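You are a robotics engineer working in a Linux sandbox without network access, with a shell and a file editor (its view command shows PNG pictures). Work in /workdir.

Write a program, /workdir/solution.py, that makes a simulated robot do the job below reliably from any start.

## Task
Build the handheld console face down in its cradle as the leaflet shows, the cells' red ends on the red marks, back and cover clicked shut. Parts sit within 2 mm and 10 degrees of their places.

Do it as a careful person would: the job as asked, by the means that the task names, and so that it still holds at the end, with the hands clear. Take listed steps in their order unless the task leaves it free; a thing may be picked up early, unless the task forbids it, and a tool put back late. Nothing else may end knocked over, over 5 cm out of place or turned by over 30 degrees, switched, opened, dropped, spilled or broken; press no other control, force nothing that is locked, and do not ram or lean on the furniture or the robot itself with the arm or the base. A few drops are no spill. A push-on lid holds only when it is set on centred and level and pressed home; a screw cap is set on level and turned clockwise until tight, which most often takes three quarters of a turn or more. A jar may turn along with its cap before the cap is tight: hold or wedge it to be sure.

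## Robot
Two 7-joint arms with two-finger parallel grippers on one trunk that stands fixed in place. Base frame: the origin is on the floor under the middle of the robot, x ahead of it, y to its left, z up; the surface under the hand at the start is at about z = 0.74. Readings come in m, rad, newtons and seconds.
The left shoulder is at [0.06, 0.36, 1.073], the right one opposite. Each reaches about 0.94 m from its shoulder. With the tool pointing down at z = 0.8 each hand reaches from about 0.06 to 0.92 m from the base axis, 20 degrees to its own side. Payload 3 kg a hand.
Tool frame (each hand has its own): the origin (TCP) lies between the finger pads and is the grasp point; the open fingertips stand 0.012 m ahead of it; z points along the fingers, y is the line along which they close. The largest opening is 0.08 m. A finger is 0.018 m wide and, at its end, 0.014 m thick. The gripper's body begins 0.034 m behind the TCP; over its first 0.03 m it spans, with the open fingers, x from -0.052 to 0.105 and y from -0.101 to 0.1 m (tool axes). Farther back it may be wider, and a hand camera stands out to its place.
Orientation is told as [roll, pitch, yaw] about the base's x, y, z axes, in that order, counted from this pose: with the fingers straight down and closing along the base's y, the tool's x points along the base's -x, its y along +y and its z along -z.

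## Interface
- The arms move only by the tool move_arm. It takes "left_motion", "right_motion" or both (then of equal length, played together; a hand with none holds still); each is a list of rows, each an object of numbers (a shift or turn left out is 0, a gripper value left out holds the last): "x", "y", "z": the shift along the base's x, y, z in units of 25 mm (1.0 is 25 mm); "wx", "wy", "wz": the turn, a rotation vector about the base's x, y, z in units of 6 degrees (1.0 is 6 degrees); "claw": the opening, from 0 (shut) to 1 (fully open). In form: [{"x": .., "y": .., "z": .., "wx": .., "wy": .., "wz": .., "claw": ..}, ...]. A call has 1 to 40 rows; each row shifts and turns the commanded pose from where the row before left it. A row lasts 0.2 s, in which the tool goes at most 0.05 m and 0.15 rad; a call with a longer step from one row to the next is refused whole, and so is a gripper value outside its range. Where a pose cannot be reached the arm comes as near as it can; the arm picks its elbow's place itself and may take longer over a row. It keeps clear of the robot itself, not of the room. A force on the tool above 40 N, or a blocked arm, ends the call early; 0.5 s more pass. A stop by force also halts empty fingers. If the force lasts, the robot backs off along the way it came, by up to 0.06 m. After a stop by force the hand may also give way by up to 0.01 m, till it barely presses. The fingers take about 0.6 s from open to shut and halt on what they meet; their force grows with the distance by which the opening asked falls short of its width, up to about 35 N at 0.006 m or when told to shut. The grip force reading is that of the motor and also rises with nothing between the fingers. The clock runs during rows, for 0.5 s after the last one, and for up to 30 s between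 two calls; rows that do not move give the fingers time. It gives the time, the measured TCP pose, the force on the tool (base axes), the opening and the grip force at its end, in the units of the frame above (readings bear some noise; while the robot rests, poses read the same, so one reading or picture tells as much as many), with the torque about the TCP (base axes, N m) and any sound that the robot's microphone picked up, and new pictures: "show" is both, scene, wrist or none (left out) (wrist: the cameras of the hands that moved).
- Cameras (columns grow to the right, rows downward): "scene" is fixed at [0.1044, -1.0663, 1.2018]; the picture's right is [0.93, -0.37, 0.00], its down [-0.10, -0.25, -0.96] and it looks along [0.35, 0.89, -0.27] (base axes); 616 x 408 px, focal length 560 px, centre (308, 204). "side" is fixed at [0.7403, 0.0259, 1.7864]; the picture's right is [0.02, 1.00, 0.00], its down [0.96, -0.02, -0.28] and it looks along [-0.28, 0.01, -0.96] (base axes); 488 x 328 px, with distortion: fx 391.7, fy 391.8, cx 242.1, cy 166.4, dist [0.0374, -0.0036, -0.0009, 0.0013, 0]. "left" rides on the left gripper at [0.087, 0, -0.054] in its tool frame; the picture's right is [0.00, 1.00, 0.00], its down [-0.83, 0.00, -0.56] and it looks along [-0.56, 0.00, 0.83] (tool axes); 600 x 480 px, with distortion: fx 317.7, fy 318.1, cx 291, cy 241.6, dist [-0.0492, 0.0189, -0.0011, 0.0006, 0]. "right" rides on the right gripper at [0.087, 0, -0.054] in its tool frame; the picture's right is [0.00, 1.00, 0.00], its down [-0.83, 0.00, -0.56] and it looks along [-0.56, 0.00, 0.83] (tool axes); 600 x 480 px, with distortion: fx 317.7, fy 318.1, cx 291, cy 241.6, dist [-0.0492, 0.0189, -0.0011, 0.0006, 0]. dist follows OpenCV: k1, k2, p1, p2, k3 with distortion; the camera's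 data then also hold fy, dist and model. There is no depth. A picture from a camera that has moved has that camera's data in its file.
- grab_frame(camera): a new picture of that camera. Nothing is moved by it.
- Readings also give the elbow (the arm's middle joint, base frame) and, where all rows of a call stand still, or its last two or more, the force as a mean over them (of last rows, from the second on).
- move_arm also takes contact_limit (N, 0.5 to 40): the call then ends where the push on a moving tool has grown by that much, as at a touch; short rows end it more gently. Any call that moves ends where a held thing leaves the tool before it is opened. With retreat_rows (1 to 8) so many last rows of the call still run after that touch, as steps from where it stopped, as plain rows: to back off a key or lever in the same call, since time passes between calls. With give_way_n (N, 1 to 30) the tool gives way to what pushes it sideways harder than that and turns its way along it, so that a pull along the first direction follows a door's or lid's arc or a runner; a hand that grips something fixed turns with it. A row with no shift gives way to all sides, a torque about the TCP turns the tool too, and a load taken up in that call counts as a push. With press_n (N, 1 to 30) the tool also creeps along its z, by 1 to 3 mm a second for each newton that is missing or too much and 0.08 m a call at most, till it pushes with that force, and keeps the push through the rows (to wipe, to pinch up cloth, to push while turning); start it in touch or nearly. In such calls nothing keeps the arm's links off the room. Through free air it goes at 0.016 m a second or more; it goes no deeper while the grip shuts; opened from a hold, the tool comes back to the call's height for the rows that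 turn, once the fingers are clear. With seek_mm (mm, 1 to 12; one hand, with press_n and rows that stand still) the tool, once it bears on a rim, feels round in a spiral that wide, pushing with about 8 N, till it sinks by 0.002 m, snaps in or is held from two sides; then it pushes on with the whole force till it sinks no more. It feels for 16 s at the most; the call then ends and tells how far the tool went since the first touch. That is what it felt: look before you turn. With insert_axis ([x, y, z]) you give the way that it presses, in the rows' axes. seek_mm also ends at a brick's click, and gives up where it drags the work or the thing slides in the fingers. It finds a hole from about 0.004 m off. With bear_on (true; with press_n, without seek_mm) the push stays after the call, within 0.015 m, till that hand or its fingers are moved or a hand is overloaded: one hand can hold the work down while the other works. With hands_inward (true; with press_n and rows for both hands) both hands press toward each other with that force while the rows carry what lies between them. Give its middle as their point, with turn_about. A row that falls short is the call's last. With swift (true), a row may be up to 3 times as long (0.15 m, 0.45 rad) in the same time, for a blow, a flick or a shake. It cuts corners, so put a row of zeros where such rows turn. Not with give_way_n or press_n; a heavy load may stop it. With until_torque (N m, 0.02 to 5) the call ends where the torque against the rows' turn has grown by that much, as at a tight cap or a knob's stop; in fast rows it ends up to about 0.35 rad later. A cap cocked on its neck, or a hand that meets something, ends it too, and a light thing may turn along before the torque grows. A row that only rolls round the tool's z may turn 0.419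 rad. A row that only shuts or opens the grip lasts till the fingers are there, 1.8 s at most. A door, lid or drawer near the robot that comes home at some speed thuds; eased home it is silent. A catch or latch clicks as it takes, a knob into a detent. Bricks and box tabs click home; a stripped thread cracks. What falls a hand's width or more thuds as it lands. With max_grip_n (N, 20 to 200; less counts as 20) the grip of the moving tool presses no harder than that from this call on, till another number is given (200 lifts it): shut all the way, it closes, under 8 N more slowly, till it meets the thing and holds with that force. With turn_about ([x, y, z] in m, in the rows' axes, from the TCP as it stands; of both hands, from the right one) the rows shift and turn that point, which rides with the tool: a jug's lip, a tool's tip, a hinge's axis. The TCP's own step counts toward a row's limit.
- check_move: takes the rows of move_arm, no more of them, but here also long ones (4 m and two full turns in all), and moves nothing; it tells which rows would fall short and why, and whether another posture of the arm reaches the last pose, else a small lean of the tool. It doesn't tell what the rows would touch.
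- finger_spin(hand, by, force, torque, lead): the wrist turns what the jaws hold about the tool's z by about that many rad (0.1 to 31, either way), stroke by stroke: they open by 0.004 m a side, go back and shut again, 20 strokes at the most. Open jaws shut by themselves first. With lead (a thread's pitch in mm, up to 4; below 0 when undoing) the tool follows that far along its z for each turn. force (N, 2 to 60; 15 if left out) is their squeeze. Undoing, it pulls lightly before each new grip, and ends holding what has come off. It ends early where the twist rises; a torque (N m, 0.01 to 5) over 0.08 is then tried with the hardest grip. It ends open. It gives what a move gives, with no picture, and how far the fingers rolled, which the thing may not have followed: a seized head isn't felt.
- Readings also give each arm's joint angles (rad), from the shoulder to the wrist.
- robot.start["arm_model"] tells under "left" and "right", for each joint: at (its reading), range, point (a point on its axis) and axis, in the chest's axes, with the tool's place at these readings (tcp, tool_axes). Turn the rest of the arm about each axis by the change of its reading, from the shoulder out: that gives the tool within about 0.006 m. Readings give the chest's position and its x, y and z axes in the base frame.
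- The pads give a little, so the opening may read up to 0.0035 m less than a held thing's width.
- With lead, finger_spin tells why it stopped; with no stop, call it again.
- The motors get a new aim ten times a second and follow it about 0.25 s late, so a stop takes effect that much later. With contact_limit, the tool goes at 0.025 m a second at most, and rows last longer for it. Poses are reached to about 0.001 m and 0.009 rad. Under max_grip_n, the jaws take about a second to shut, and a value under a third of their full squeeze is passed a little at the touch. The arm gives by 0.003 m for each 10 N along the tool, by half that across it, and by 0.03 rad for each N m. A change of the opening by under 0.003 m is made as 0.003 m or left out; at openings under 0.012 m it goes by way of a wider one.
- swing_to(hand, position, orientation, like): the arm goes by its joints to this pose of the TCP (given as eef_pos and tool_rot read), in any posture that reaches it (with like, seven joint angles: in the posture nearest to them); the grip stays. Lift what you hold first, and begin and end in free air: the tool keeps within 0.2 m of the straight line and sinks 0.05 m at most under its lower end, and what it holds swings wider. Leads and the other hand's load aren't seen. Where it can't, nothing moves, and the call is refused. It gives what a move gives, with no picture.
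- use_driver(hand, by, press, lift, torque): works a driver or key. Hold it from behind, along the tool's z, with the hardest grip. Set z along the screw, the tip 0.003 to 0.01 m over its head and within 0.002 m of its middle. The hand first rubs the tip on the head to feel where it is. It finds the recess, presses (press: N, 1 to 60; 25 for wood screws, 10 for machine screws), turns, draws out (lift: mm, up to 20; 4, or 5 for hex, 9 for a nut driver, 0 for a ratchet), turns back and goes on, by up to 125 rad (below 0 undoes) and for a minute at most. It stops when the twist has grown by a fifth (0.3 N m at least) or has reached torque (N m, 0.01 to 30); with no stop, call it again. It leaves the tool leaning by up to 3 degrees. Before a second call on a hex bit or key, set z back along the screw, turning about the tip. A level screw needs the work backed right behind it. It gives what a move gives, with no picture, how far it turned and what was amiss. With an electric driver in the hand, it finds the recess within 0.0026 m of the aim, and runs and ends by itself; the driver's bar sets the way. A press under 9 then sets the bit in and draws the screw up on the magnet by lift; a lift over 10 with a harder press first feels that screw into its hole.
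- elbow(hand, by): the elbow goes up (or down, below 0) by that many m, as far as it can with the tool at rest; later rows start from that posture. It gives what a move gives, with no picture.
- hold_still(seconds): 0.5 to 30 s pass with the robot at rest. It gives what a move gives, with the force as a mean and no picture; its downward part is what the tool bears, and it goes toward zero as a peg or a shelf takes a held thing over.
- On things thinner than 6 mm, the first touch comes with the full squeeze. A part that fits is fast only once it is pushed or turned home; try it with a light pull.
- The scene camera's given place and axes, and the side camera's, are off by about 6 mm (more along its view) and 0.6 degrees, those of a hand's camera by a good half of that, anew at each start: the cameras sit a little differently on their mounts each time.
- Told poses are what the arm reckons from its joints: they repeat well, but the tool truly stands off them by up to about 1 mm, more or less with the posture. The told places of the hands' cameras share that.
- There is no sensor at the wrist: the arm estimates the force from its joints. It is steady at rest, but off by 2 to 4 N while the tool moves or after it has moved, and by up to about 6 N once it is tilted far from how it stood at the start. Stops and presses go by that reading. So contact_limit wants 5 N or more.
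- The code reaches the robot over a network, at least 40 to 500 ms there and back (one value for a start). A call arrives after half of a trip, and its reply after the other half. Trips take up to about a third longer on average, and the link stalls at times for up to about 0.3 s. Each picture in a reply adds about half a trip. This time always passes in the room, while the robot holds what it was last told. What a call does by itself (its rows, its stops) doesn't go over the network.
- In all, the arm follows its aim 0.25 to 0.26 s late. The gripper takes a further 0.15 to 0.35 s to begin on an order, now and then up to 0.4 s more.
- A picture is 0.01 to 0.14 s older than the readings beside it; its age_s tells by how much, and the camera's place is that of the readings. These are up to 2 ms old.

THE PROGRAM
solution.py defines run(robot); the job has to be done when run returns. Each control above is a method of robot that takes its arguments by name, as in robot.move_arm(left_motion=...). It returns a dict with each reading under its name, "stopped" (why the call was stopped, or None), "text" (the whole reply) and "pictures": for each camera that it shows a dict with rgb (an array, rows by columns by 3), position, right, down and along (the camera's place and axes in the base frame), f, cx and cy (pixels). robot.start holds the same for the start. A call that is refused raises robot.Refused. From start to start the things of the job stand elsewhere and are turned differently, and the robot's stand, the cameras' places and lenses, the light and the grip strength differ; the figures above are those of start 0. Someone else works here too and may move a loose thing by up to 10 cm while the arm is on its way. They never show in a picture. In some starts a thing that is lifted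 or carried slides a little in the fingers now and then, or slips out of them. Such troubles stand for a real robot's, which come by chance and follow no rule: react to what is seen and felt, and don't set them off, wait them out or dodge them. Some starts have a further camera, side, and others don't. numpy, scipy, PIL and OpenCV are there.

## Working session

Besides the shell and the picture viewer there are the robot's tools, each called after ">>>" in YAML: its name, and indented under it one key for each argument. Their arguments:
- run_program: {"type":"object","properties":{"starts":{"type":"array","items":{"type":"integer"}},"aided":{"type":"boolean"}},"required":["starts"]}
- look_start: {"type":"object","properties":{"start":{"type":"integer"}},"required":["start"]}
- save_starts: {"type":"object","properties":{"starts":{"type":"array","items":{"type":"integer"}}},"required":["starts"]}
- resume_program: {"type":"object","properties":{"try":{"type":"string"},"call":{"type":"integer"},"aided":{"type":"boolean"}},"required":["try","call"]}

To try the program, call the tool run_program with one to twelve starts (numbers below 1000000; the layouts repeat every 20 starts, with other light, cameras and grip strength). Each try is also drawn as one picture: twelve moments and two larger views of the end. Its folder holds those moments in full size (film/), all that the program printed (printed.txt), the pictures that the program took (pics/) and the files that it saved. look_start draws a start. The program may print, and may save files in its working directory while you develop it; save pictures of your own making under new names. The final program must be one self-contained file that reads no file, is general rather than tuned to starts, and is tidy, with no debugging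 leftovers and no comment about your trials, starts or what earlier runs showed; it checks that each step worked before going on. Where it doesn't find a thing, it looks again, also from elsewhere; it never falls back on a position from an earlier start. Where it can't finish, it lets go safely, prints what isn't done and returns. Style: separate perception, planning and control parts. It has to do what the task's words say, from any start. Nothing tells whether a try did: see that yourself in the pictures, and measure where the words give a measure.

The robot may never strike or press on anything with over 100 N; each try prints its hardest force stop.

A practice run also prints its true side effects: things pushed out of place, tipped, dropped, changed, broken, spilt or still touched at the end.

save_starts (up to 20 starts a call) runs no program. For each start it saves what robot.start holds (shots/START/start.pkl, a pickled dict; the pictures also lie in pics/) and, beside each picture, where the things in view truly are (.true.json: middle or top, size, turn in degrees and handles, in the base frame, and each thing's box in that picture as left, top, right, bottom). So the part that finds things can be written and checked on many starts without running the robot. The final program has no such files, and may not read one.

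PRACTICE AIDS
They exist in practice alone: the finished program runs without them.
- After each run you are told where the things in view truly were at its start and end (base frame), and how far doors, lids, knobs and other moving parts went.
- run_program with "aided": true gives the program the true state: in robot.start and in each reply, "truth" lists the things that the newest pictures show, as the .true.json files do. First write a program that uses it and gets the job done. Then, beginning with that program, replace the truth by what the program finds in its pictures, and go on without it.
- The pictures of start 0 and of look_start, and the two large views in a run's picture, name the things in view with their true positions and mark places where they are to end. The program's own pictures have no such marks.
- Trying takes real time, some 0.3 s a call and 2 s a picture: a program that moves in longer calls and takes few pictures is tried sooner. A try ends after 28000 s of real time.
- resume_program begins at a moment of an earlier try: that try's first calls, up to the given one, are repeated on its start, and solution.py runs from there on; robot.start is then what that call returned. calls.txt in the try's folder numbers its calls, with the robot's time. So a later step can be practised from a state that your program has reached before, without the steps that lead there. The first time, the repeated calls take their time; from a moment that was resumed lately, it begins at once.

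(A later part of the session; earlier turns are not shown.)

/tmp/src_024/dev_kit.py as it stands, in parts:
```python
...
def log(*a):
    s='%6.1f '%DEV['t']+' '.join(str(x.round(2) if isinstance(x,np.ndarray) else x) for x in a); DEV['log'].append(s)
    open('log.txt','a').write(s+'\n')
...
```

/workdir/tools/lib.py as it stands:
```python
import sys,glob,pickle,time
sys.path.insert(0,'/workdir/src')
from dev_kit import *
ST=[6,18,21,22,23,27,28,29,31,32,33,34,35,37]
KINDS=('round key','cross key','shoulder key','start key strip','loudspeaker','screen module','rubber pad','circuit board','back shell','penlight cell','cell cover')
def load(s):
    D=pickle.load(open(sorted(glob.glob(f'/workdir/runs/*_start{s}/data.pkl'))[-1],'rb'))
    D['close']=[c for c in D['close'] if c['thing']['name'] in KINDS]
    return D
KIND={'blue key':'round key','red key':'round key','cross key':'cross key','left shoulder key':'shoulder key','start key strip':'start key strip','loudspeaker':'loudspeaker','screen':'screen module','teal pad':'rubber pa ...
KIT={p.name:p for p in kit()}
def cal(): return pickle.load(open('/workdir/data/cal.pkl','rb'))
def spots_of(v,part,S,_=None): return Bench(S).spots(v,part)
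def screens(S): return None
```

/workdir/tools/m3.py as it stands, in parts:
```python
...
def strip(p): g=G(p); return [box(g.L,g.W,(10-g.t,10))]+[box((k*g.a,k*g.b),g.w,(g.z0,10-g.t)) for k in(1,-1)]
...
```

```bash
cd /workdir; cat src/i_job.py src/dev_kit.py exp/drop.py
```

```text
from h_scout import *

# ======================================================================
# Control: the job.
# ======================================================================

TABLE_HEIGHT = 740.0
GRIP_FORCE, TOUCH_FORCE, HARDEST_PRESS = 20, 7, 29


class Fitter:
    """Gets one part into its seat. `place` and `expected` tell where and how it should be lying."""

    def __init__(self, scout, part):
        self.scout, self.crew, self.bench, self.part = scout, scout.crew, scout.bench, part
        self.place = self.expected = None
        self.moves = self.bumps = self.presses = 0
        self.clicked = False

    def step(self):
        """Looks where the part is and does the next thing that it needs; tells whether it needs no more."""
        pose = self.look()
        self.expect(pose)
        lodges = self.part.lodges
        if self.is_seated(pose):
            return True
        if self.is_over_seat(pose, 5, 10, 50) and self.moves and (self.presses < 2 or self.clicked):
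            self.press(home=lodges and self.is_over_seat(pose, 2, 1.2 * lodges + 1.6, 9))
        else:
            self.carry_out(pose, self.plan(pose))
        return False

    def expect(self, pose):
        self.place, self.expected = carry(pose, self.part.middle), pose

    def look(self):
        if self.expected is not None and self.is_over_seat(self.expected, 3, 10, 15):
            pose = self.scout.look_at_seat(self.part)
            if pose is not None:
                return pose
        places = [self.place] * (self.place is not None) + [carry(self.bench.shell, 12 * EZ)] * bool(self.moves)
        return self.scout.find(self.part, places, self.expected, self.moves > 0)

    def is_over_seat(self, pose, across, height, angle):
        """Whether the part at this pose is within so much of its seat."""
        seat = self.bench.shell @ self.part.seat
        x, y, z = carry(pose, self.part.middle) - carry(seat, self.part.middle)
        return np.hypot(x, y) < across and -3 < z < height and self.part.angle_between(seat, pose) < angle

    def is_seated(self, pose):
        """A click tells better than a picture that a part is right down; so does a press on one that seemed proud."""
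        if self.part.lodges:
            return self.clicked and self.is_over_seat(pose, 2, 1.4 if self.presses < 2 else 3, 9)
        return self.is_over_seat(pose, 1.8, 1.4 if self.presses else 0.9, 8)

    def plan(self, pose):
        """The best transfer that the arm can follow."""
        bench, part = self.bench, self.part
        leeway, lean = 1.5 + 2 * max(0, self.moves - 1), 30 if self.moves and part.shape.radius > 30 else 5

        def places():
            return free_places(bench, SHOULDER, self.place, part.shape.radius)

        for boxes, margin, rescue in ((bench.boxes, 2.5 + self.bumps, False), (bench.boxes, 1.0, False),
                                      (bench.boxes, 0.8, True), ([], 1.0, False), ([], 0.3, True)):
            planner = Planner(bench, part, pose, self.crew.arm.side, boxes, margin)
            transfers = planner.rescues(places()[0]) if rescue else planner.transfers(places, leeway, lean)
            for transfer in (t for t in islice(transfers, 20) if not is_obstructed(bench, part, t)):
                arm = self.crew.use(transfer.side)
                take, put = pose @ transfer.grasp, bench.shell @ transfer.goal @ transfer.grasp
                over = [shifted(hand, 40 * EZ) for hand in (take, put)]
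                if arm.can_follow([over[0], take, *over, shifted(put, transfer.drop * EZ)]):
                    log('  plan', 'SEAT' if transfer.seats else 'rescue' if rescue else 'restage', arm.side, 'w', round(transfer.hold.width, 1), 'open', round(transfer.opening, 1), 'lean %.0f>%.0f' % (tilt_of(take @ DOWN), tilt_of(put @ DOWN)), 'yaw %.0f>%.0f' % (yaw_of(take @ DOWN), yaw_of(put @ DOWN)), 'drop %.1f' % transfer.drop, 'tcp', transfer.grasp[:3, 3].round(1), 'noboxes' * (boxes is not self.bench.boxes), 'tight' * (margin < 2))  #dev
                    return transfer
                log('  cannot follow', arm.side)  #dev
        raise Setback('no grasp was found')

    def carry_out(self, pose, transfer):
        part, lying = self.part, self.part.shape.placed(pose)
        if transfer.seats:
            views = self.scout.close_pair(shifted(self.bench.shell @ transfer.goal @ transfer.grasp, transfer.drop * EZ), lying)
            keep('shell', part=part.name, views=views)  #dev
            if not self.bench.follow_shell(views, lying) and not self.bench.on_console(self.place):
                raise Setback('the console is not seen in its cradle')
        else:
            self.scout.look_down(carry(self.bench.shell @ transfer.goal, part.middle), 160 + part.shape.radius, lying)
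            if is_obstructed(self.bench, part, transfer):
                raise Setback('the place is taken')
        self.crew.use(transfer.side)
        pose, held = self.take(pose, transfer)
        try:
            held, first_seen = self.lift(transfer.hold, held)
            self.put(transfer, held, first_seen)
        except Setback:
            self.put_back(pose, transfer.hold, held)
            raise

    def take(self, pose, transfer):
        """Closes the fingers on the part; gives the pose in which it lay and its pose in the hand."""
        arm, part, hold = self.crew.arm, self.part, transfer.hold
        views = self.scout.close_pair(pose @ transfer.grasp, part.shape.placed(pose))
        before = pose  #dev
        pose, support = pose_beside(views, part, pose, self.bench.blockers(self.place, part.shape.radius))
        log('   refined', tw(before, pose), '%.2f' % support); keep('pair', part=part.name, views=views, pose=pose, before=before)  #dev
        if support < 0.22:
            self.expected = None
            raise Setback('the part is not where it was')
        hand = pose @ transfer.grasp
        arm.move(shifted(hand, (arm.aim[2, 3] - hand[2, 3]) * EZ), opening=transfer.opening, rest=4)
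        if not arm.move(hand, step=2, contact_limit=TOUCH_FORCE):
            self.bumps += 1
            raise Setback('the fingers met something on their way down')
        arm.settle(hand, np.zeros(3), (0.9, 0.35))
        held = shifted(inverse(transfer.grasp), carry(inverse(arm.pose), hand[:3, 3]) * (1, 0, 1))
        arm.grip(hold.closing, max_grip_n=GRIP_FORCE)
        log('   gripped %.1f of %.1f' % (arm.opening, hold.width), arm.reply[arm.side + '_gripper_force'])  #dev
        if not -4.5 < arm.opening - hold.width < 1.5:
            arm.let_go(max(transfer.opening, arm.opening + 4))
            raise Setback('the fingers did not close on the part')
        self.scout.emptied.append(self.place)
        self.moves, self.presses, self.clicked = self.moves + 1, 0, False
        return pose, held

    def carry_along(self, hold, route, step):
        if not self.crew.arm.move(*route, step=step, look=True) or self.crew.arm.has_lost(hold.width):
            raise Setback('the part did not get where it should')

    def lift(self, hold, held):
        """Lifts the part; gives its pose in the hand, and how that looks to the check for sliding."""
        arm = self.crew.arm
        self.carry_along(hold, [shifted(arm.aim, 18 * EZ)], 6)
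        view = arm.view()
        seen, support = as_gripped(view, self.part, hold, held)
        log('   lifted', tw(held, seen), '%.2f' % support, '%.1f' % arm.opening); keep('lifted', part=self.part.name, views=[view], pose=view.hand @ seen, held=held)  #dev
        return seen, as_carried(view, self.part, hold, seen)[0]

    def check_hold(self, hold, held, first_seen):
        view = self.crew.arm.view()
        seen, support = as_carried(view, self.part, hold, held)
        log('   hover', tw(first_seen, seen), '%.2f' % support, '%.1f' % self.crew.arm.opening); keep('hover', part=self.part.name, views=[view], pose=view.hand @ seen, held=held)  #dev
        if shift_of(self.part, first_seen, seen) > 0.87 or shift_of(self.part, held, seen) > 1.4:
            raise Setback('the part has slid in the fingers')

    def put(self, transfer, held, first_seen):
        """Brings the held part to its goal and lets go of it."""
        arm, part, hold, goal = self.crew.arm, self.part, transfer.hold, self.bench.shell @ transfer.goal
        site, hand, lodges = Site(self.bench.fixed(), goal[:3, 3]), goal @ inverse(held), transfer.seats * part.lodges
        drop = max(lodges, 1.5 * bool(lodges) - release_room(site, hand, hold))
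        entry = max(drop, 0.3 - site.fine.room(carry(goal, part.skin)))
        self.carry_along(hold, self.crew.route(arm.aim, shifted(hand, (entry + 5) * EZ), arm.opening, carry(held, part.skin[::3])), 25)
        if transfer.seats:
            self.check_hold(hold, held, first_seen)
            arm.settle(shifted(hand, entry * EZ), held[:3, 3], (0.25, 0.4))
            self.check_hold(hold, held, first_seen)
        if entry > drop + 0.5 or not transfer.seats:
            arm.move(shifted(hand, drop * EZ), step=1.5, contact_limit=TOUCH_FORCE)
        log('   down', tw(hand, arm.pose), arm.force, 'entry %.1f drop %.1f' % (entry, drop))  #dev
        if transfer.seats and arm.pose[2, 3] > hand[2, 3] + drop + 2:
            raise Setback('the part did not go in')
        self.expect(goal)
        arm.let_go(released(hold))

    def put_back(self, pose, hold, held):
        """Sets the part down where it lay, or on the board if that was in the console; or notes where it fell."""
        arm, part = self.crew.arm, self.part
        if not arm.has_lost(hold.width):
            if self.bench.on_console(pose[:3, 3]):
                pose = set_on(part, pose, free_places(self.bench, [arm.side], self.place, part.shape.radius)[0])
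            hand = pose @ inverse(held)
            arm.move(*self.crew.route(arm.aim, shifted(hand, 14 * EZ), arm.opening, carry(held, part.skin[::3])), step=25)
        if arm.has_lost(hold.width):
            x, y, _ = place = carry(arm.pose @ held, part.middle)
            self.place, self.expected = np.array([x, y, self.bench.ground(place) + part.middle[2]]), None
        else:
            arm.move(shifted(arm.aim, (hand[2, 3] - arm.aim[2, 3]) * EZ), step=1.5, contact_limit=TOUCH_FORCE)
            self.expect(arm.pose @ held)
            arm.let_go(released(hold))

    def press(self, home):
        """Touches the part down with shut fingertips. To get it home, they push ever harder till it clicks."""
        side, hand, room = pressing(self.bench, self.part, self.crew.sides())
        arm, top = self.crew.use(side), carry(self.expected, self.part.shape.hull)[:, 2].max()
        self.presses += 1
        self.crew.go(shifted(hand, (top + 16 + TIP - hand[2, 3]) * EZ), self.part.shape.placed(self.expected))
        arm.grip(0)
        arm.rise(-10, step=3)
        clicks, free = arm.clicks, arm.force[2]
        arm.move(shifted(hand, -min(room, 1.5) * EZ), step=1.5, contact_limit=TOUCH_FORCE)
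        log('   touched', tw(hand, arm.pose)[:3], arm.force)  #dev
        push = 0.0
        for _ in range(9 if home or arm.clicks > clicks else 0):
            push = arm.bear_down(min(2.5, 0.3 * (HARDEST_PRESS - push))) - free
            log('   pressed %.1f' % push, tw(hand, arm.pose)[:3], arm.force)  #dev
            if push > (12 if self.clicked or arm.clicks > clicks else HARDEST_PRESS - 3):
                break
        self.clicked |= arm.clicks > clicks
        arm.rise(30)
        self.expect(self.bench.shell @ self.part.seat)


def run(robot):
    crew, parts = Crew(robot, TABLE_HEIGHT), kit()
    scout, seated = Scout(crew), crew.bench.seated
    try:
        DEV['bench'] = crew.bench  #dev
        crew.persist(scout.get_bearings, 3, 'find the bench')
        for part in parts:
            log(part.name.upper()); save_state(scout, len(seated))  #dev
            crew.persist(Fitter(scout, part).step, 24, f'seat the {part.name}')
            seated.append(part)
        print('The console is built.')
    except DeadEnd as dead_end:
        print(f'Stopped: {dead_end}. Not fitted: {", ".join(part.name for part in parts[len(seated):])}.')
    crew.stand_clear()
from i_job import *
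import pickle
np.set_printoptions(precision=2,suppress=True,linewidth=170)
def tw(a,b): return (twist_between(a,b)*[1,1,1,57.3,57.3,57.3]).round(2)
def said(r): return [l for l in r['text'].split('\n') if not any(l.startswith(p) for p in('left','right','chest','t:'))]
def rep(arm,tag,origin=np.zeros(3)):
    print(tag,'t',arm.reply['t'],(arm.pose[:3,3]-origin).round(2),'F',arm.force.round(1),'w %.2f'%arm.opening,arm.reply[arm.side+'_gripper_force'],arm.reply['stopped'] or '',said(arm.reply) or '')
def truth(robot,name): return [t for t in robot.start['truth'] if t['name']==name]
def draw(view,items,P=None,half=None,size=400,gamma=0.65,blockers=()):
    if P is None: k=size/600; M=np.array([[k,0,0],[0,k,0.]]); sh=(size,int(size*.8))
    else:
        P=np.array(P,float); uv=view.project(P); d=(P-view.eye)@view.pose[:3,2]; k=size/(2*half*view.focal[0]/d); M=np.array([[k,0,size/2-k*uv[0]],[0,k,size/2-k*uv[1]]]); sh=(size,size)
    im=cv2.warpAffine(view.rgb[:,:,::-1].copy(),M,sh,flags=cv2.INTER_CUBIC); im=np.clip(255*(im/230.)**gamma,0,255).astype(np.uint8)
    for shape,pose in items:
        p,t=view.edges_of(shape,pose,blockers); q=view.project(carry(pose,p))@M[:,:2].T+M[:,2]
        for u in q: cv2.circle(im,tuple(int(round(a*8)) for a in u),5,(255,0,255),-1,cv2.LINE_AA,3)
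    return im
def label(im,text):
    cv2.putText(im,str(text),(3,14),0,0.45,(255,255,255),3); cv2.putText(im,str(text),(3,14),0,0.45,(0,0,200),1); return im
def grid(ims,cols,name):
    h=max(i.shape[0] for i in ims); w=max(i.shape[1] for i in ims)
    M=np.zeros(((len(ims)+cols-1)//cols*h,cols*w,3),np.uint8)
    for k,i in enumerate(ims): M[k//cols*h:k//cols*h+i.shape[0],k%cols*w:k%cols*w+i.shape[1]]=i
    cv2.imwrite(name if '.' in name else '/workdir/view/'+name+'.png',M)
def pack(v): return dict(rgb=v.rgb,hand=v.hand,opening=v.opening,f=v.focal[0],fy=v.focal[1],cx=v.centre[0],cy=v.centre[1],dist=v.distortion)
def unpack(d,mount=LENS,mat=None): return View(d,d['hand'],d['opening'],mount,mat)

TINT=dict(mat=(200,170,140),table=(90,130,0),grey=(128,128,128),teal=(255,255,0),blue=(255,0,0),purple=(200,0,160),red=(0,0,255),yellow=(0,220,240),tan=(110,160,200),orange=(0,120,255),green=(0,255,0),black=(0,0,0),white=(255,255,255))
def tinted(v):
    import copy; w=copy.copy(v); w.rgb=np.array([TINT[c][::-1] for c in COLOURS],np.uint8)[v.labels]; return w


DEV=dict(log=[],keep=[],calls=0,truth=[],t=0,start=None)
def log(*a):
    s='%6.1f '%DEV['t']+' '.join(str(x.round(2) if isinstance(x,np.ndarray) else x) for x in a); DEV['log'].append(s)
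    open('log.txt','a').write(s+'\n')
def heard(arm,reply):
    DEV['t']=reply['t']; DEV['arm']=arm
    if 'truth' in reply: DEV['truth']=reply['truth']
    extra=[l for l in said(reply) if l.strip() and not l.startswith(('truth','pictures','stops so far'))] if 'text' in reply and reply is not arm.robot.start else []
    open('joints.txt','a').write('%.1f %s %s %s\n'%(reply['t'],arm.side,' '.join(map(str,arm.joints)),' '.join('%.0f'%x for x in (*arm.pose[:3,3],swing(arm.side,arm.pose),tilt_of(arm.pose@DOWN)))))
    if extra: log('     >>',' | '.join(extra)[:260])
def keep(tag,views=(),**k):
    DEV['keep'].append(dict(k,tag=tag,t=DEV['t'],views=[dict(pack(v),rgb=cv2.imencode('.png',v.rgb)[1],mount=inverse(v.hand)@v.pose,mat=v.mat_colour) for v in views],truth=DEV['truth'],bench=DEV.get('bench') and (DEV['bench'].shell,[p.name for p in DEV['bench'].seated],[(b.pose,b.half) for b in DEV['bench'].boxes],DEV['bench'].cradle)))
TRUE_NAME=dict(blue='round key',red='round key',cross='cross key',left='shoulder key',right='shoulder key',start='start key strip',loudspeaker='loudspeaker',screen='screen module',teal='rubber pad',purple='rubber pad',circuit='circuit board',back='back shell',near='penlight cell',far='penlight cell',cover='cell cover')
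def off_truth(part,pose):
    c=carry(pose,part.middle); T=[t for t in DEV['truth'] if t['name']==TRUE_NAME[part.name.split()[0]]]
    if not T: return ''
    t=min(T,key=lambda t:np.linalg.norm(1000*np.array(t['centre'])-c))
    return 'TRUE %s tilt %s'%((1000*np.array(t['centre'])-c).round(1),t.get('tilt'))
def dump(): pickle.dump(DEV['keep'],open('keep.pkl','wb'))
# dev only: lets each part fall once over the console
real_carry=Fitter.carry_along
def carry_along(self,hold,route,step):
    arm,part=self.crew.arm,self.part; k=len(self.bench.seated)
    if 'rng' not in DEV:
        DEV['rng']=np.random.default_rng(int(arm.robot.start['pictures']['left']['rgb'].sum())+SEED); DEV['k0']=K0 if RESUME else int(DEV['rng'].choice(FIRSTS))
    rng=DEV['rng']
    if step==25 and k>=DEV['k0'] and not getattr(self,'dropped',0) and self.bench.on_console(route[-1][:3,3]) and part.name not in SKIP:
        self.dropped=1; seat=self.bench.shell@part.seat; r=part.shape.radius
        off=rng.uniform(-1,1,2)*((48,85) if r<30 else (30,40))
        where=carry(self.bench.shell,(*off,0)); end=route[-1]
        end=shifted(end,(where-seat[:3,3])*(1,1,0))@turn(EZ,rng.uniform(-25,25)); end[2,3]=max(p[2,3] for p in route[1:])
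        arm.move(*self.crew.route(arm.aim,end,arm.opening,carry(DEV['held'],part.skin[::3])),step=25)
        arm.grip(min(80,arm.opening+10)); arm.grip(max(0,hold.width-6)) if False else None
        arm.reply=dict(arm.reply,stopped='the held thing left the tool'); log('  DROP',off.round(0))
        raise Setback('dropped')
    return real_carry(self,hold,route,step)
Fitter.carry_along=carry_along
real_put=Fitter.put
def put(self,transfer,held,first): DEV['held']=held; return real_put(self,transfer,held,first)
Fitter.put=put
SEED=0; K0=0; FIRSTS=(0,2,2,5,8,11); SKIP=()
```

```bash
cd /workdir; ls runs | tail -20; cat tools/kv.py; Q=1 python3 tools/lg.py 025_start47 cover | head -70
```

```text
023_start2
023_start9
024_start25
024_start28
024_start31
024_start33
024_start34
024_start35
024_start36
024_start37
024_start38
024_start39
024_start40
024_start46
025_start41
025_start42
025_start43
025_start44
025_start45
025_start47
# kv.py RUN tags part [max] [half] [plain]: draws the kept views
from lib import *
def kept(run):
    d=sorted(glob.glob(f'/workdir/runs/{run}' if '_' in run else f'/workdir/runs/*_start{run}'))[-1]
    K=pickle.load(open(d+'/keep.pkl','rb')); return K
def views(k): return [unpack(dict(v,rgb=cv2.imdecode(v['rgb'],1)),v['mount'],v['mat']) for v in k['views']]
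def bench_of(k):
    B=Bench(k['bench'][-1] if len(k['bench'])>3 else k['bench'][0]); B.shell=k['bench'][0]; B.seated=[KIT[n] for n in k['bench'][1]]; B.boxes=[Solid(p,h) for p,h in k['bench'][2]]; return B
if __name__=='__main__':
    K=kept(sys.argv[1]); tags=sys.argv[2].split(','); parts=sys.argv[3].split(','); rng=[float(x) for x in sys.argv[4].split(':')] if len(sys.argv)>4 else [0,1e9]
    half=float(sys.argv[5]) if len(sys.argv)>5 else 0; plain=len(sys.argv)>6; ims=[]
    for k in K:
        if k['tag'] in tags and any(p in k.get('part','') for p in parts) and rng[0]<=k['t']<=rng[1]:
            for v in views(k):
                if 'pose' in k and half>=0:
                    part=KIT[k['part']]; im=draw(v,[] if plain else [(part.shape,k['pose'])],carry(k['pose'],part.middle),half or part.shape.radius*1.15+8,330)
                else: im=draw(v,[],size=440)
                ims.append(label(im,'%s %s %.0f'%(k['tag'],k.get('part',''),k['t'])))
    ims=ims[:16]; grid(ims,min(len(ims),4 if half>=0 else 3),'kv'); print(len(ims))
== 025_start47
1427.9 COVER: SEATR 0>0 d0.0 [DROP [20. 26.]] [SETBACK dropped] SEATL 5>5 d0.0 REF[1.24, -1.84, 0.0, 0.0, -0.0, -0.06, 0.43] HOVER[0.24, 0.0, 1.46, -0.32, -1.64, -0.78, 0.32] [SETBACK the part has slid in the fingers] seen(102,34,12 t180 s0.69 w3.4) restL 24>30 d0.0 SEATL 0>0 d0.0 REF[0.39, -0.58, 0.0, 0.0, -0.0, -0.01, 0.33] LIFT[-0.06, -0.02, -2.42, -0.11, 0.55, -0.04, 0.47] settle13(0.3,-0.2,1.3) >> stopped in row 4 (left hand): contact >> stopped in row 11 (left hand): contact [SETBACK the part did not go in] SEATL 0>0 d0.0 REF[-2.16, -0.6, 0.01, -0.0, 0.0, 0.04, 0.38] >> stopped in row 6 (left hand): contact [SETBACK the part did not go in] SEATL 0>0 d0.0 REF[-1.95, 0.42, 0.01, 0.0, 0.01, 0.06, 0.38] LIFT[0.03, -0.04, -2.53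, -0.01, -0.29, -0.02, 0.37] HOVER[0.42, -0.34, -0.57, 0.42, -0.13, 0.28, 0.5] [SETBACK the part has slid in the fingers] SEATL 0>0 d0.0 REF[-2.03, -0.92, -0.0, -0.0, 0.0, 0.12, 0.37] >> stopped in row 5 (left hand): contact [SETBACK the part did not go in] SEATL 0>0 d0.0 REF[-2.2, 0.87, 0.01, 0.0, 0.01, 0.01, 0.36] >> stopped in row 5 (left hand): contact [SETBACK the part did not go in] SEATL 0>0 d0.0 REF[0.44, 0.59, -0.01, -0.0, -0.01, -0.02, 0.31] LIFT[-0.08, -0.06, -2.87, 0.02, 0.18, -0.06, 0.45] settle13(0.2,-0.1,1.5) HOVER[0.79, 0.01, 0.15, -0.03, 0.61, 0.0, 0.45] >> stopped in row 5 (left hand): contact >> stopped in row 11 (left hand): contact [SETBACK the part did not go in] SEATL 0>0 d0.0 REF[-2.54, -0.63, 0.02, -0.0, 0.01, 0.01, 0.34] HOVER[-1.78, -0.08, -2.75, -0.2, -0.57, -0.03, 0.17] [SETBACK the part has slid in the fingers] SEATL 0>0 d0.0 REF[0.37, 0.91, 0.01, -0.0, 0.01, -0.05, 0.33] LIFT[-0.05, -0.07, -2.52, 0.11, 0.18, -0.08, 0.43] settle13(0.2,-0.2,1.5) >> stopped in row 4 (left hand): contact [SETBACK the part did not go in] SEATL 0>0 d0.0 REF[-1.53, -1.93, -0.02, 0.0, -0.0, 0.02, 0.44] HOVER[0.37, 0.03, 1.38, -0.69, -1.64, -1.04, 0.41] [SETBACK the part has slid in the fingers] SEATL 0>0 d0.0 REF[0.28, -0.64, 0.01, 0.0, 0.01, 0.05, 0.34] LIFT[0.04, -0.07, -2.5, 0.04, 0.31, -0.06, 0.33] settle13(0.7,-0.3,0.9) HOVER[0.76, 0.18, -0.2, -1.56, 0.02, 0.02, 0.45] [SHORT left [564.36 -51.7  778.5 ] [-1.74  0.62 -5.1   0.32 -0.09  0.19] -95 [0.449, 0.761, 0.248, 1.778, -0.286, 0.644, -2.264]] [SETBACK the part has slid in the fingers] SEATL 0>0 d0.0 REF[0.47, 0.63, 0.0, -0.0, 0.0, 0.02, 0.33] LIFT[-0.07, -0.1, -2.34, 0.22, 0.23, -0.09, 0.44] HOVER[1.37, -0.02, 0.36, -0.22, 0.6, -0.15, 0.44] [SETBACK the part has slid in the fingers] SEATL 0>0 d0.0 REF[0.39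, 0.8, 0.01, 0.0, 0.0, 0.09, 0.32] LIFT[-0.07, -0.06, -2.78, 0.08, 0.2, -0.11, 0.47] settle13(0.7,-0.4,1.3) >> stopped in row 5 (left hand): contact >> stopped in row 11 (left hand): contact [SETBACK the part did not go in] SEATL 0>0 d0.0 REF[-1.47, -1.56, 0.01, 0.0, -0.0, -0.01, 0.43] HOVER[0.24, 0.08, 1.36, -0.53, -1.42, -0.84, 0.36] [SETBACK the part has slid in the fingers] SEATL 0>0 d0.0 REF[-2.46, 0.58, 0.01, 0.0, -0.0, 0.05, 0.35] HOVER[-0.16, -0.02, 0.08, -0.35, -0.11, -0.24, 0.19] >> stopped in row 6 (left hand): contact [SETBACK the part did not go in] SEATL 0>0 d0.0 LIFT[0.03, -0.05, -2.34, 0.12, -0.43, -0.02, 0.37] settle13(0.1,0.0,1.3) >> stopped in row 4 (left hand): contact [SETBACK the part did not go in] SEATL 0>0 d0.0 REF[-1.36, -1.9, -0.02, 0.0, -0.0, 0.04, 0.44] HOVER[0.68, -0.05, 1.21, -0.34, -1.52, -0.62, 0.45] [SETBACK the part has slid in the fingers] SEATL 0>0 d0.0 REF[-1.34, -1.95, 0.01, 0.0, 0.0, -0.03, 0.42] HOVER[0.12, -0.01, 1.28, -0.0, -0.56, -0.19, 0.38] [SETBACK the part has slid in the fingers] SEATL 0>0 d0.0 REF[-2.56, -0.95, -0.0, -0.0, 0.0, 0.07, 0.29] LIFT[0.0, -0.05, -2.67, 0.19, -0.18, 0.03, 0.25] [SETBACK the part has slid in the fingers] SEATL 0>0 d0.0 REF[0.22, -1.97, 0.01, 0.0, 0.01, -0.02, 0.31] LIFT[-0.05, -0.02, -2.42, -0.09, -0.09, -0.07, 0.42] settle13(0.4,-0.5,1.4) >> stopped in row 4 (left hand): contact [SETBACK the part did not go in] SEATL 0>0 d0.0 LIFT[-0.02, 0.09, -2.3, -0.21, 0.49, -0.3, 0.39] >> stopped in row 5 (left hand): contact >> stopped in row 10 (left hand): contact [SETBACK the part did not go in] SEATL 0>0 d0.0 REF[1.08, -1.87, -0.0, -0.0, -0.0, -0.01, 0.26] LIFT[0.02, 0.0, -2.49, 0.13, 0.28, -0.05, 0.35] settle13(0.4,0.0,1.0) HOVER[0.88, 0.08, 0.14, -0.61, 0.9, -0.0, 0.47] [SHORT left [560.96 -53.9  778.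  ] [-0.36 -0.21 -5.71  0.3  -0.04  0.12] -94 [0.599, 0.74, 0.094, 1.792, -0.112, 0.62, -2.36]] [SETBACK the part has slid in the fingers]
```

```bash
cd /workdir; Q=1 python3 tools/lg.py 025_start44 'near cell' | head -70; cat tools/lg.py; cat tools/w4.py
```

```text
== 025_start44
1181.1 NEAR CELL: SEATL 0>0 d5.6 [DROP [ -4. -25.]] [SETBACK dropped] [lost from sight at [ -8.52 -16.51  15.57]] SEATL 0>0 d5.6 [SHORT left [629.81 -12.58 822.9 ] [ 1.84 -2.8   6.73 -0.82  0.01 -0.57] 78 [0.717, 0.73, -0.159, 1.674, 0.171, 0.745, 0.461]] [SHORT left [496.21  80.22 784.7 ] [ 0.16  4.39 -7.22 -0.89 -0.17  0.76] -102 [0.157, 0.496, 0.356, 2.306, -0.422, 0.384, -2.26]] [SETBACK the part did not get where it should] SEATL 0>0 d5.6 [SHORT left [629.81 -11.58 822.9 ] [ 1.81 -2.14  6.61 -0.95 -0.16 -0.09] 78 [0.812, 0.742, -0.269, 1.674, 0.279, 0.756, 0.401]] [SHORT left [496.11  80.52 784.3 ] [-0.53  0.52 -7.07 -1.08 -0.02  0.29] -102 [0.248, 0.482, 0.276, 2.314, -0.304, 0.363, -2.36]] [SETBACK the part did not get where it should] SEATL 0>0 d5.6 [SHORT left [626.81 -12.08 821.3 ] [-1.52 -4.05  4.98 -0.86 -0.38 -0.49] 78 [0.878, 0.752, -0.339, 1.684, 0.356, 0.754, 0.353]] [SHORT left [497.21  83.92 785.6 ] [-0.34  4.13 -5.37 -0.9  -0.28  0.53] -102 [0.339, 0.464, 0.19, 2.32, -0.225, 0.361, -2.407]] [SETBACK the part did not get where it should] SEATL 0>0 d5.6 [SHORT left [630.91  -7.98 822.4 ] [ 1.61  0.07  6.27 -0.61 -0.18 -0.3 ] 78 [0.935, 0.773, -0.419, 1.672, 0.433, 0.78, 0.304]] [SHORT left [497.71  87.02 785.6 ] [ 0.75  3.15 -6.52 -1.   -0.37  0.65] -102 [0.431, 0.454, 0.108, 2.33, -0.117, 0.347, -2.475]] [SETBACK the part did not get where it should] seen(-140,92,0 t0 s0.31 w2.3) SEATL 0>0 d5.6 REF[-0.36, 0.38, 0.0, 0.0, 0.0, 0.3, 0.22] [SETBACK the part is not where it was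] seen(-140,92,1 t0 s0.30 w2.2) SEATL 0>0 d5.6 REF[-0.44, 0.24, -0.0, -0.0, -0.0, -0.14, 0.21] [SETBACK the part is not where it was] seen(-140,92,2 t0 s0.31 w2.3) SEATL 0>0 d5.6 REF[-0.42, 0.08, -0.0, -0.0, 0.0, 0.32, 0.21] [SETBACK the part is not where it was] seen(-139,93,2 t0 s0.28 w2.1) SEATL 0>0 d5.6 REF[-0.5, -1.07, 0.0, 0.0, 0.0, 0.33, 0.22] [SETBACK the fingers did not close on the part] seen(-140,92,0 t0 s0.32 w2.3) SEATL 0>0 d5.6 REF[0.55, -0.95, 0.0, 0.0, 0.0, 0.32, 0.2] [SETBACK the part is not where it was] seen(-140,92,-0 t0 s0.31 w2.3) SEATL 0>0 d5.6 REF[-0.48, -0.3, 0.0, 0.0, 0.0, 0.51, 0.22] [SETBACK the part is not where it was] seen(-139,94,-0 t7 s0.44 w2.4) restL 7>0 d0.0 [SETBACK the fingers did not close on the part] seen(-139,94,-1 t8 s0.47 w2.6) restL 8>0 d0.0 [SETBACK the fingers did not close on the part] seen(-140,95,-2 t7 s0.43 w2.3) restL 7>0 d0.0 [SETBACK the fingers did not close on the part] seen(-140,94,-1 t0 s0.32 w2.3) SEATL 0>0 d5.6 SHELL[0.38, 1.65, 0.06, 0.15, -0.06, -0.5, 0.35] REF[0.6, -0.32, -0.0, 0.0, 0.0, 0.27, 0.22] LIFT[0.0, -0.01, 0.81, 0.09, -0.01, -0.03, 0.17] HOVER[2.42, -0.06, 2.97, -0.67, -0.5, -0.18, 0.24] >> stopped in row 11 (left hand): contact [SETBACK the part has slid in the fingers] seen(-140,92,2 t0 s0.34 w2.4) SEATL 0>0 d5.6 REF[-3.03, -1.02, -0.0, 0.0, -0.0, -0.4, 0.16] [SETBACK the part is not where it was] seen(-142,92,0 t0 s0.31 w2.3) SEATL 0>0 d5.6 REF[-0.46, 0.43, -0.0, 0.0, -0.0, -1.27, 0.27] LIFT[-0.0, 0.15, 2.14, 0.13, 0.02, -0.04, 0.2] HOVER[4.54, -0.24, 6.14, 1.24, 0.25, -0.19, 0.18] [SETBACK the part has slid in the fingers] seen(-142,93,1 t0 s0.32 w2.4) SEATL 0>0 d5.6 SHELL[-0.15, 1.53, -0.26, -0.04, 0.04, 0.37, 0.33] REF[-0.37, 0.85, 0.0, 0.0, -0.0, -0.05, 0.15] [SETBACK the part is not where it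 was] seen(-140,95,-0 t0 s0.33 w2.4) SEATL 0>0 d5.6 REF[-0.95, 0.61, -0.0, 0.0, -0.0, -0.22, 0.21] [SETBACK the part is not where it was] seen(-140,96,-2 t10 s0.55 w2.3) restL 10>0 d0.0 >> stopped in row 3 (left hand): contact [SETBACK the fingers met something on their way down] seen(-140,95,1 t0 s0.30 w2.2) SEATL 0>0 d5.6 REF[-0.48, 0.33, -0.0, -0.0, 0.0, 0.1, 0.18] [SETBACK the part is not where it was] seen(-140,94,0 t0 s0.32 w2.4) SEATL 0>0 d5.6 REF[-0.04, -0.04, 0.0, 0.0, -0.0, 0.07, 0.18] [SETBACK the part is not where it was] seen(-140,96,-2 t10 s0.58 w2.4) restL 10>0 d0.0 >> stopped in row 5 (left hand): contact [SETBACK the fingers met something on their way down] seen(-141,94,0 t0 s0.30 w2.2) SEATL 0>0 d5.6 REF[0.48, 0.56, 0.0, -0.0, -0.0, 0.14, 0.16] [SETBACK the part is not where it was]
# lg.py RUNGLOB [from part]: short form of the logs
import sys,glob,re,os
QUIET=os.environ.get('Q')
for d in sorted(glob.glob('/workdir/runs/'+sys.argv[1]+'*')):
    print('==',d.split('/')[-1]); cur=''; on=len(sys.argv)<3
    for l in open(d+'/log.txt'):
        t,s=l[:7].strip(),l[7:].strip()
        if s.isupper() and not s.startswith(('SETB','CHECK','UNW','DROP')):
            if cur and on: print(cur)
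            on=on or s.startswith(sys.argv[2].upper()); cur=t+' '+s[:9]+':'; continue
        n=[float(x) for x in re.findall(r'-?\d+\.?\d*',s)]
        if s.startswith('seen'):
            if n[3]>4 or n[5]<0.42: cur+=' seen(%.0f,%.0f,%.0f t%.0f s%.2f w%.1f)'%(*n[:4],n[5],n[6])
        elif s.startswith('plan'): w=s.split(); cur+=' '+w[1][:4]+w[2][0].upper()+' '+w[8]+' d'+w[12]+(' NOBOX' if 'nobox' in s else ' tight' if 'tight' in s else '')
        elif s.startswith('CHECK') and QUIET and abs(n[2])<0.9 and n[6]>0.3: cur+=' ok'
        elif s.startswith(('pressed','touched')) and QUIET: pass
        elif s.startswith('CHECK'): cur+=' CHECK(%.1f,%.1f,%.1f|%.0f,%.0f,%.0f|%.2f)'%tuple(n[:7])
        elif s.startswith('hover'):
            if max(map(abs,n[:3]))>0.55 or max(map(abs,n[3:6]))>2.5 or n[6]<0.2: cur+=' HOVER'+str(n[:7])
        elif s.startswith('lifted'):
            if max(map(abs,n[:2]))>0.45 or abs(n[2])>2 or max(map(abs,n[3:6]))>2.5 or n[6]<0.25: cur+=' LIFT'+str(n[:7])
        elif s.startswith('refined'):
            if max(map(abs,n[:3]))>1.5 or n[6]<0.35: cur+=' REF'+str(n[:7])
        elif s.startswith('shell'):
            if max(map(abs,n[:3]))>1.5 or abs(n[5])>1 or n[6]<0.3: cur+=' SHELL'+str(n[:7])
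        elif s.startswith('settle'):
            if n[0]>12: cur+=' settle%d(%.1f,%.1f,%.1f)'%tuple(n[:4])
        elif s.startswith('pressed'): cur+=' p%.0f@%.1f'%(n[0],n[3])
        elif s.startswith('touched'): cur+=' T@%.1f'%n[2]
        elif s.startswith(('gripped','down','touch ','then','left off','right shell','left shell','UNWIND','to ')): pass
        elif s.startswith('>>'): cur+=' >>'+re.sub(r'; the commanded.*?(\||$)','',s[2:]).replace('the force on the tool changed by as much as was asked','contact')[:110]
        else: cur+=' ['+s[:150]+']'
    print(cur)
# re-locates the kept sightings: w4.py RUN part t0:t1 [near]
from kv import *
def relocate(k,near=None,show=None):
    part=KIT[k['part']]; V=views(k); B=bench_of(k); place=k['place']; near=k.get('near',False) if near is None else near
    S=[min([s for s in B.spots(v,part,near) if apart(s.middle,place)<12+part.shape.radius/2],key=lambda s:apart(s.middle,place),default=None) for v in V]
    g=locate(V,S,part,place,B.blockers(place,part.shape.radius),k.get('expected'))[0] if sum(map(bool,S))>1 else None
    if show is not None:
        for v,s in zip(V,S):
            w=copy(v); w.rgb=v.rgb.copy()
            if s:
                cv2.polylines(w.rgb,[s.outline],True,(0,255,0),1)
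                for p in s.outline[s.cut]: w.rgb[p[1],p[0]]=(255,0,0)
            show.append(label(draw(w,[(part.shape,g.pose)] if g else [],place,part.shape.radius*1.15+14,330),'%s %.0f d%.2f'%(k['part'],k['t'],s.doubt if s else -1)))
    return g,S
if __name__=='__main__':
    ims=[]; rng=[float(x) for x in sys.argv[3].split(':')]
    for k in kept(sys.argv[1]):
        if k['tag'] in('seen','lost') and any(p in k['part'] for p in sys.argv[2].split(',')) and rng[0]<=k['t']<=rng[1]:
            t=time.time(); g,S=relocate(k,True if len(sys.argv)>4 else None,ims); DEV['truth']=k['truth']; part=KIT[k['part']]
            print(k['tag'],k['part'],round(k['t']),[round(s.doubt,2) if s else None for s in S],g and ('sup %.2f worth %.2f tilt %.0f'%(g.support,g.worth,tilt_of(g.pose)),round(shift_of(part,min((g.pose@w for w in part.ways),key=lambda p:shift_of(part,p,k['pose'])),k['pose']),1) if 'pose' in k else '',off_truth(part,g.pose)),'%.1fs'%(time.time()-t))
    if ims: grid(ims[:16],4,'kv')
```

```bash
cd /workdir; grep -n "seen\|plan" runs/025_start47/log.txt | tail -48 | head -10; export OMP_NUM_THREADS=1; cd tools; python3 kv.py 025_start47 seen cover 1440:1620 0
```

```text
291:1441.0   seen right [-172.5  260.4   -5.9] tilt 0 doubt 0.08 sup 0.57 worth 3.64 n3 TRUE [-0.7 -0.2 -0.2] tilt 0
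292:1441.0   plan SEAT right w 44 open 53 lean 0>0 yaw 32>90 drop 0.0 tcp [ 0.   0.  17.2]  
300:1486.0   seen right [101.3  35.1  -4. ] tilt 0 doubt 0.45 sup 0.57 worth 3.39 n4 TRUE [-0.7 -0.1 -2.6] tilt 180
301:1495.2   plan SEAT left w 64 open 73 lean 5>5 yaw -2>-0 drop 0.0 tcp [-0.7  0.  17.2]  
309:1540.9   seen left [102.   33.7  11.9] tilt 180 doubt 0.58 sup 0.69 worth 3.44 n3 TRUE [-1.2  0.8 -0.5] tilt 180
310:1540.9   plan restage left w 64 open 73 lean 24>30 yaw 178>-90 drop 0.0 tcp [-4.6  0.  -1.4]  
316:1593.6   seen left [-120.9  -43.7   -3.6] tilt 0 doubt 0.13 sup 0.55 worth 3.18 n3 TRUE [-0.9  0.9 -2.7] tilt 180
317:1593.6   plan SEAT left w 44 open 53 lean 0>0 yaw 180>-90 drop 0.0 tcp [ 0.   0.  17.2]  
330:1665.0   seen left [-122.1  -45.3   -3.9] tilt 0 doubt 0.09 sup 0.52 worth 3.09 n3 TRUE [-1.2  0.3 -2.6] tilt 180
331:1665.0   plan SEAT left w 44 open 53 lean 0>0 yaw 180>-90 drop 0.0 tcp [ 0.   0.  17.2]  
13
```

View /workdir/view/kv.png

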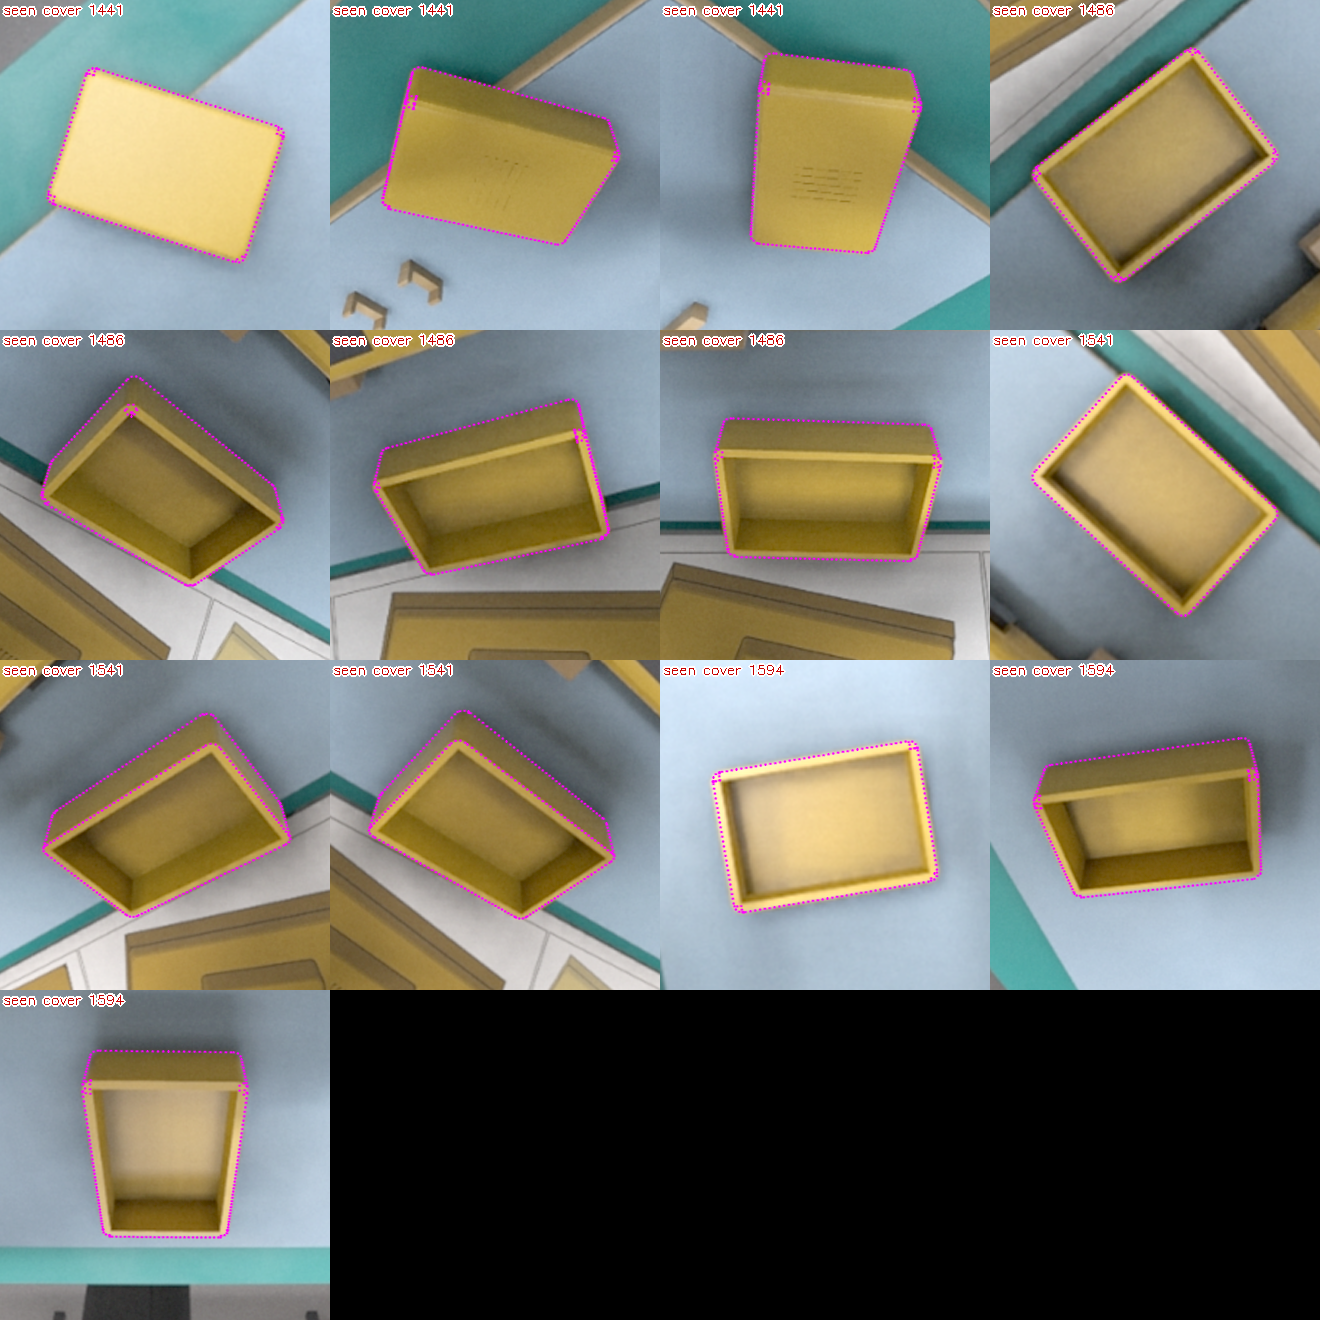

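```bash
cd /workdir; python3 - <<'E'
import glob,re,collections
C=collections.defaultdict(list); slips=collections.defaultdict(list)
for f in sorted(glob.glob('runs/*/log.txt')):
    run=f.split('/')[1]; part=None; first=True; prev=''
    for l in open(f):
        s=l[7:].strip()
        if s.isupper() and not s.startswith(('SETB','CHECK','UNW','DROP')): part=s; first=True; lost=False; continue
        if 'left the tool' in s or s.startswith('DROP'): lost='D' if s.startswith('DROP') else 'S'
        if s.startswith('seen'):
            m=re.search(r'seen \w+ \[(.*?)\] tilt (\d+).*TRUE.*tilt (\S+)',s)
            if m:
                t=float(m.group(3)) if m.group(3)!='None' else 0
                if first and t>30 and 'CELL' not in part: C[part].append((run[4:],int(t)))
                if part and lost: slips[part].append('%s%s:%d@%s'%(lost,run[:3]+run[9:],t,','.join('%.0f'%float(x) for x in m.group(1).split()))); lost=False
            first=False
for k,v in C.items(): print('first',k,sorted(set(v)))
for k,v in slips.items(): print('after',k,v)
E
```

```text
first RIGHT SHOULDER KEY [('start10', 90), ('start12', 90), ('start28', 180), ('start3', 33), ('start37', 90), ('start8', 180), ('start9', 54)]
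first NOT SEATED [('start0', 41)]
first LOUDSPEAKER [('start1', 180), ('start38', 113), ('start46', 113)]
first START KEY STRIP [('start11', 74), ('start28', 74), ('start3', 74), ('start47', 74), ('start7', 74), ('start8', 74)]
first BLUE KEY [('start3', 77), ('start43', 77)]
first RED KEY [('start7', 77)]
first CROSS KEY [('start28', 51), ('start38', 65), ('start8', 51)]
first LEFT SHOULDER KEY [('start38', 90), ('start46', 180)]
after BLUE KEY ['S0130:0@-35,-212,-6']
after RIGHT SHOULDER KEY ['S0149:180@-195,-363,-9', 'S0149:180@-133,-137,4', 'S01712:90@-157,-143,-0']
after LEFT SHOULDER KEY ['S0171:0@-95,9,-6', 'S0179:0@-122,-43,-6', 'S02431:0@-116,-20,-6']
after START KEY STRIP ['S0174:102@-28,-53,12', 'S02438:102@-48,-23,9', 'S02438:74@-56,-21,-4']
after CROSS KEY ['S0178:0@-132,-77,-6', 'S02434:0@-100,-91,-0', 'D02541:169@12,27,-2', 'D02542:180@11,-114,4', 'D02543:180@-80,-34,4']
after RED KEY ['S02431:0@-64,-56,-6']
after BACK SHELL ['S02433:10@29,133,6', 'S02437:0@50,195,-7', 'S02446:0@60,229,-6', 'D02544:4@1,14,16', 'D02545:17@-26,-13,13', 'D02547:19@-45,10,7']
after NEAR CELL ['D02544:8@-141,85,-0', 'D02545:8@-140,86,-0', 'D02547:50@-116,-46,-5']
after TEAL PAD ['D02545:21@15,65,13']
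after PURPLE PAD ['D02545:48@-47,-35,6', 'S02545:0@-114,-77,-6']
after CIRCUIT BOARD ['D02545:10@-7,-25,18']
after FAR CELL ['D02545:82@-84,26,-6', 'D02547:119@12,125,-5']
after COVER ['D02545:180@99,2,-5', 'D02547:180@101,35,-4']
```

```bash
cd /workdir; export OMP_NUM_THREADS=1; cd tools; python3 w4.py 025_start44 cell 1200:1260
```

```text
lost near cell 1252 [np.float64(0.71), None, None, None] None 1.5s
```

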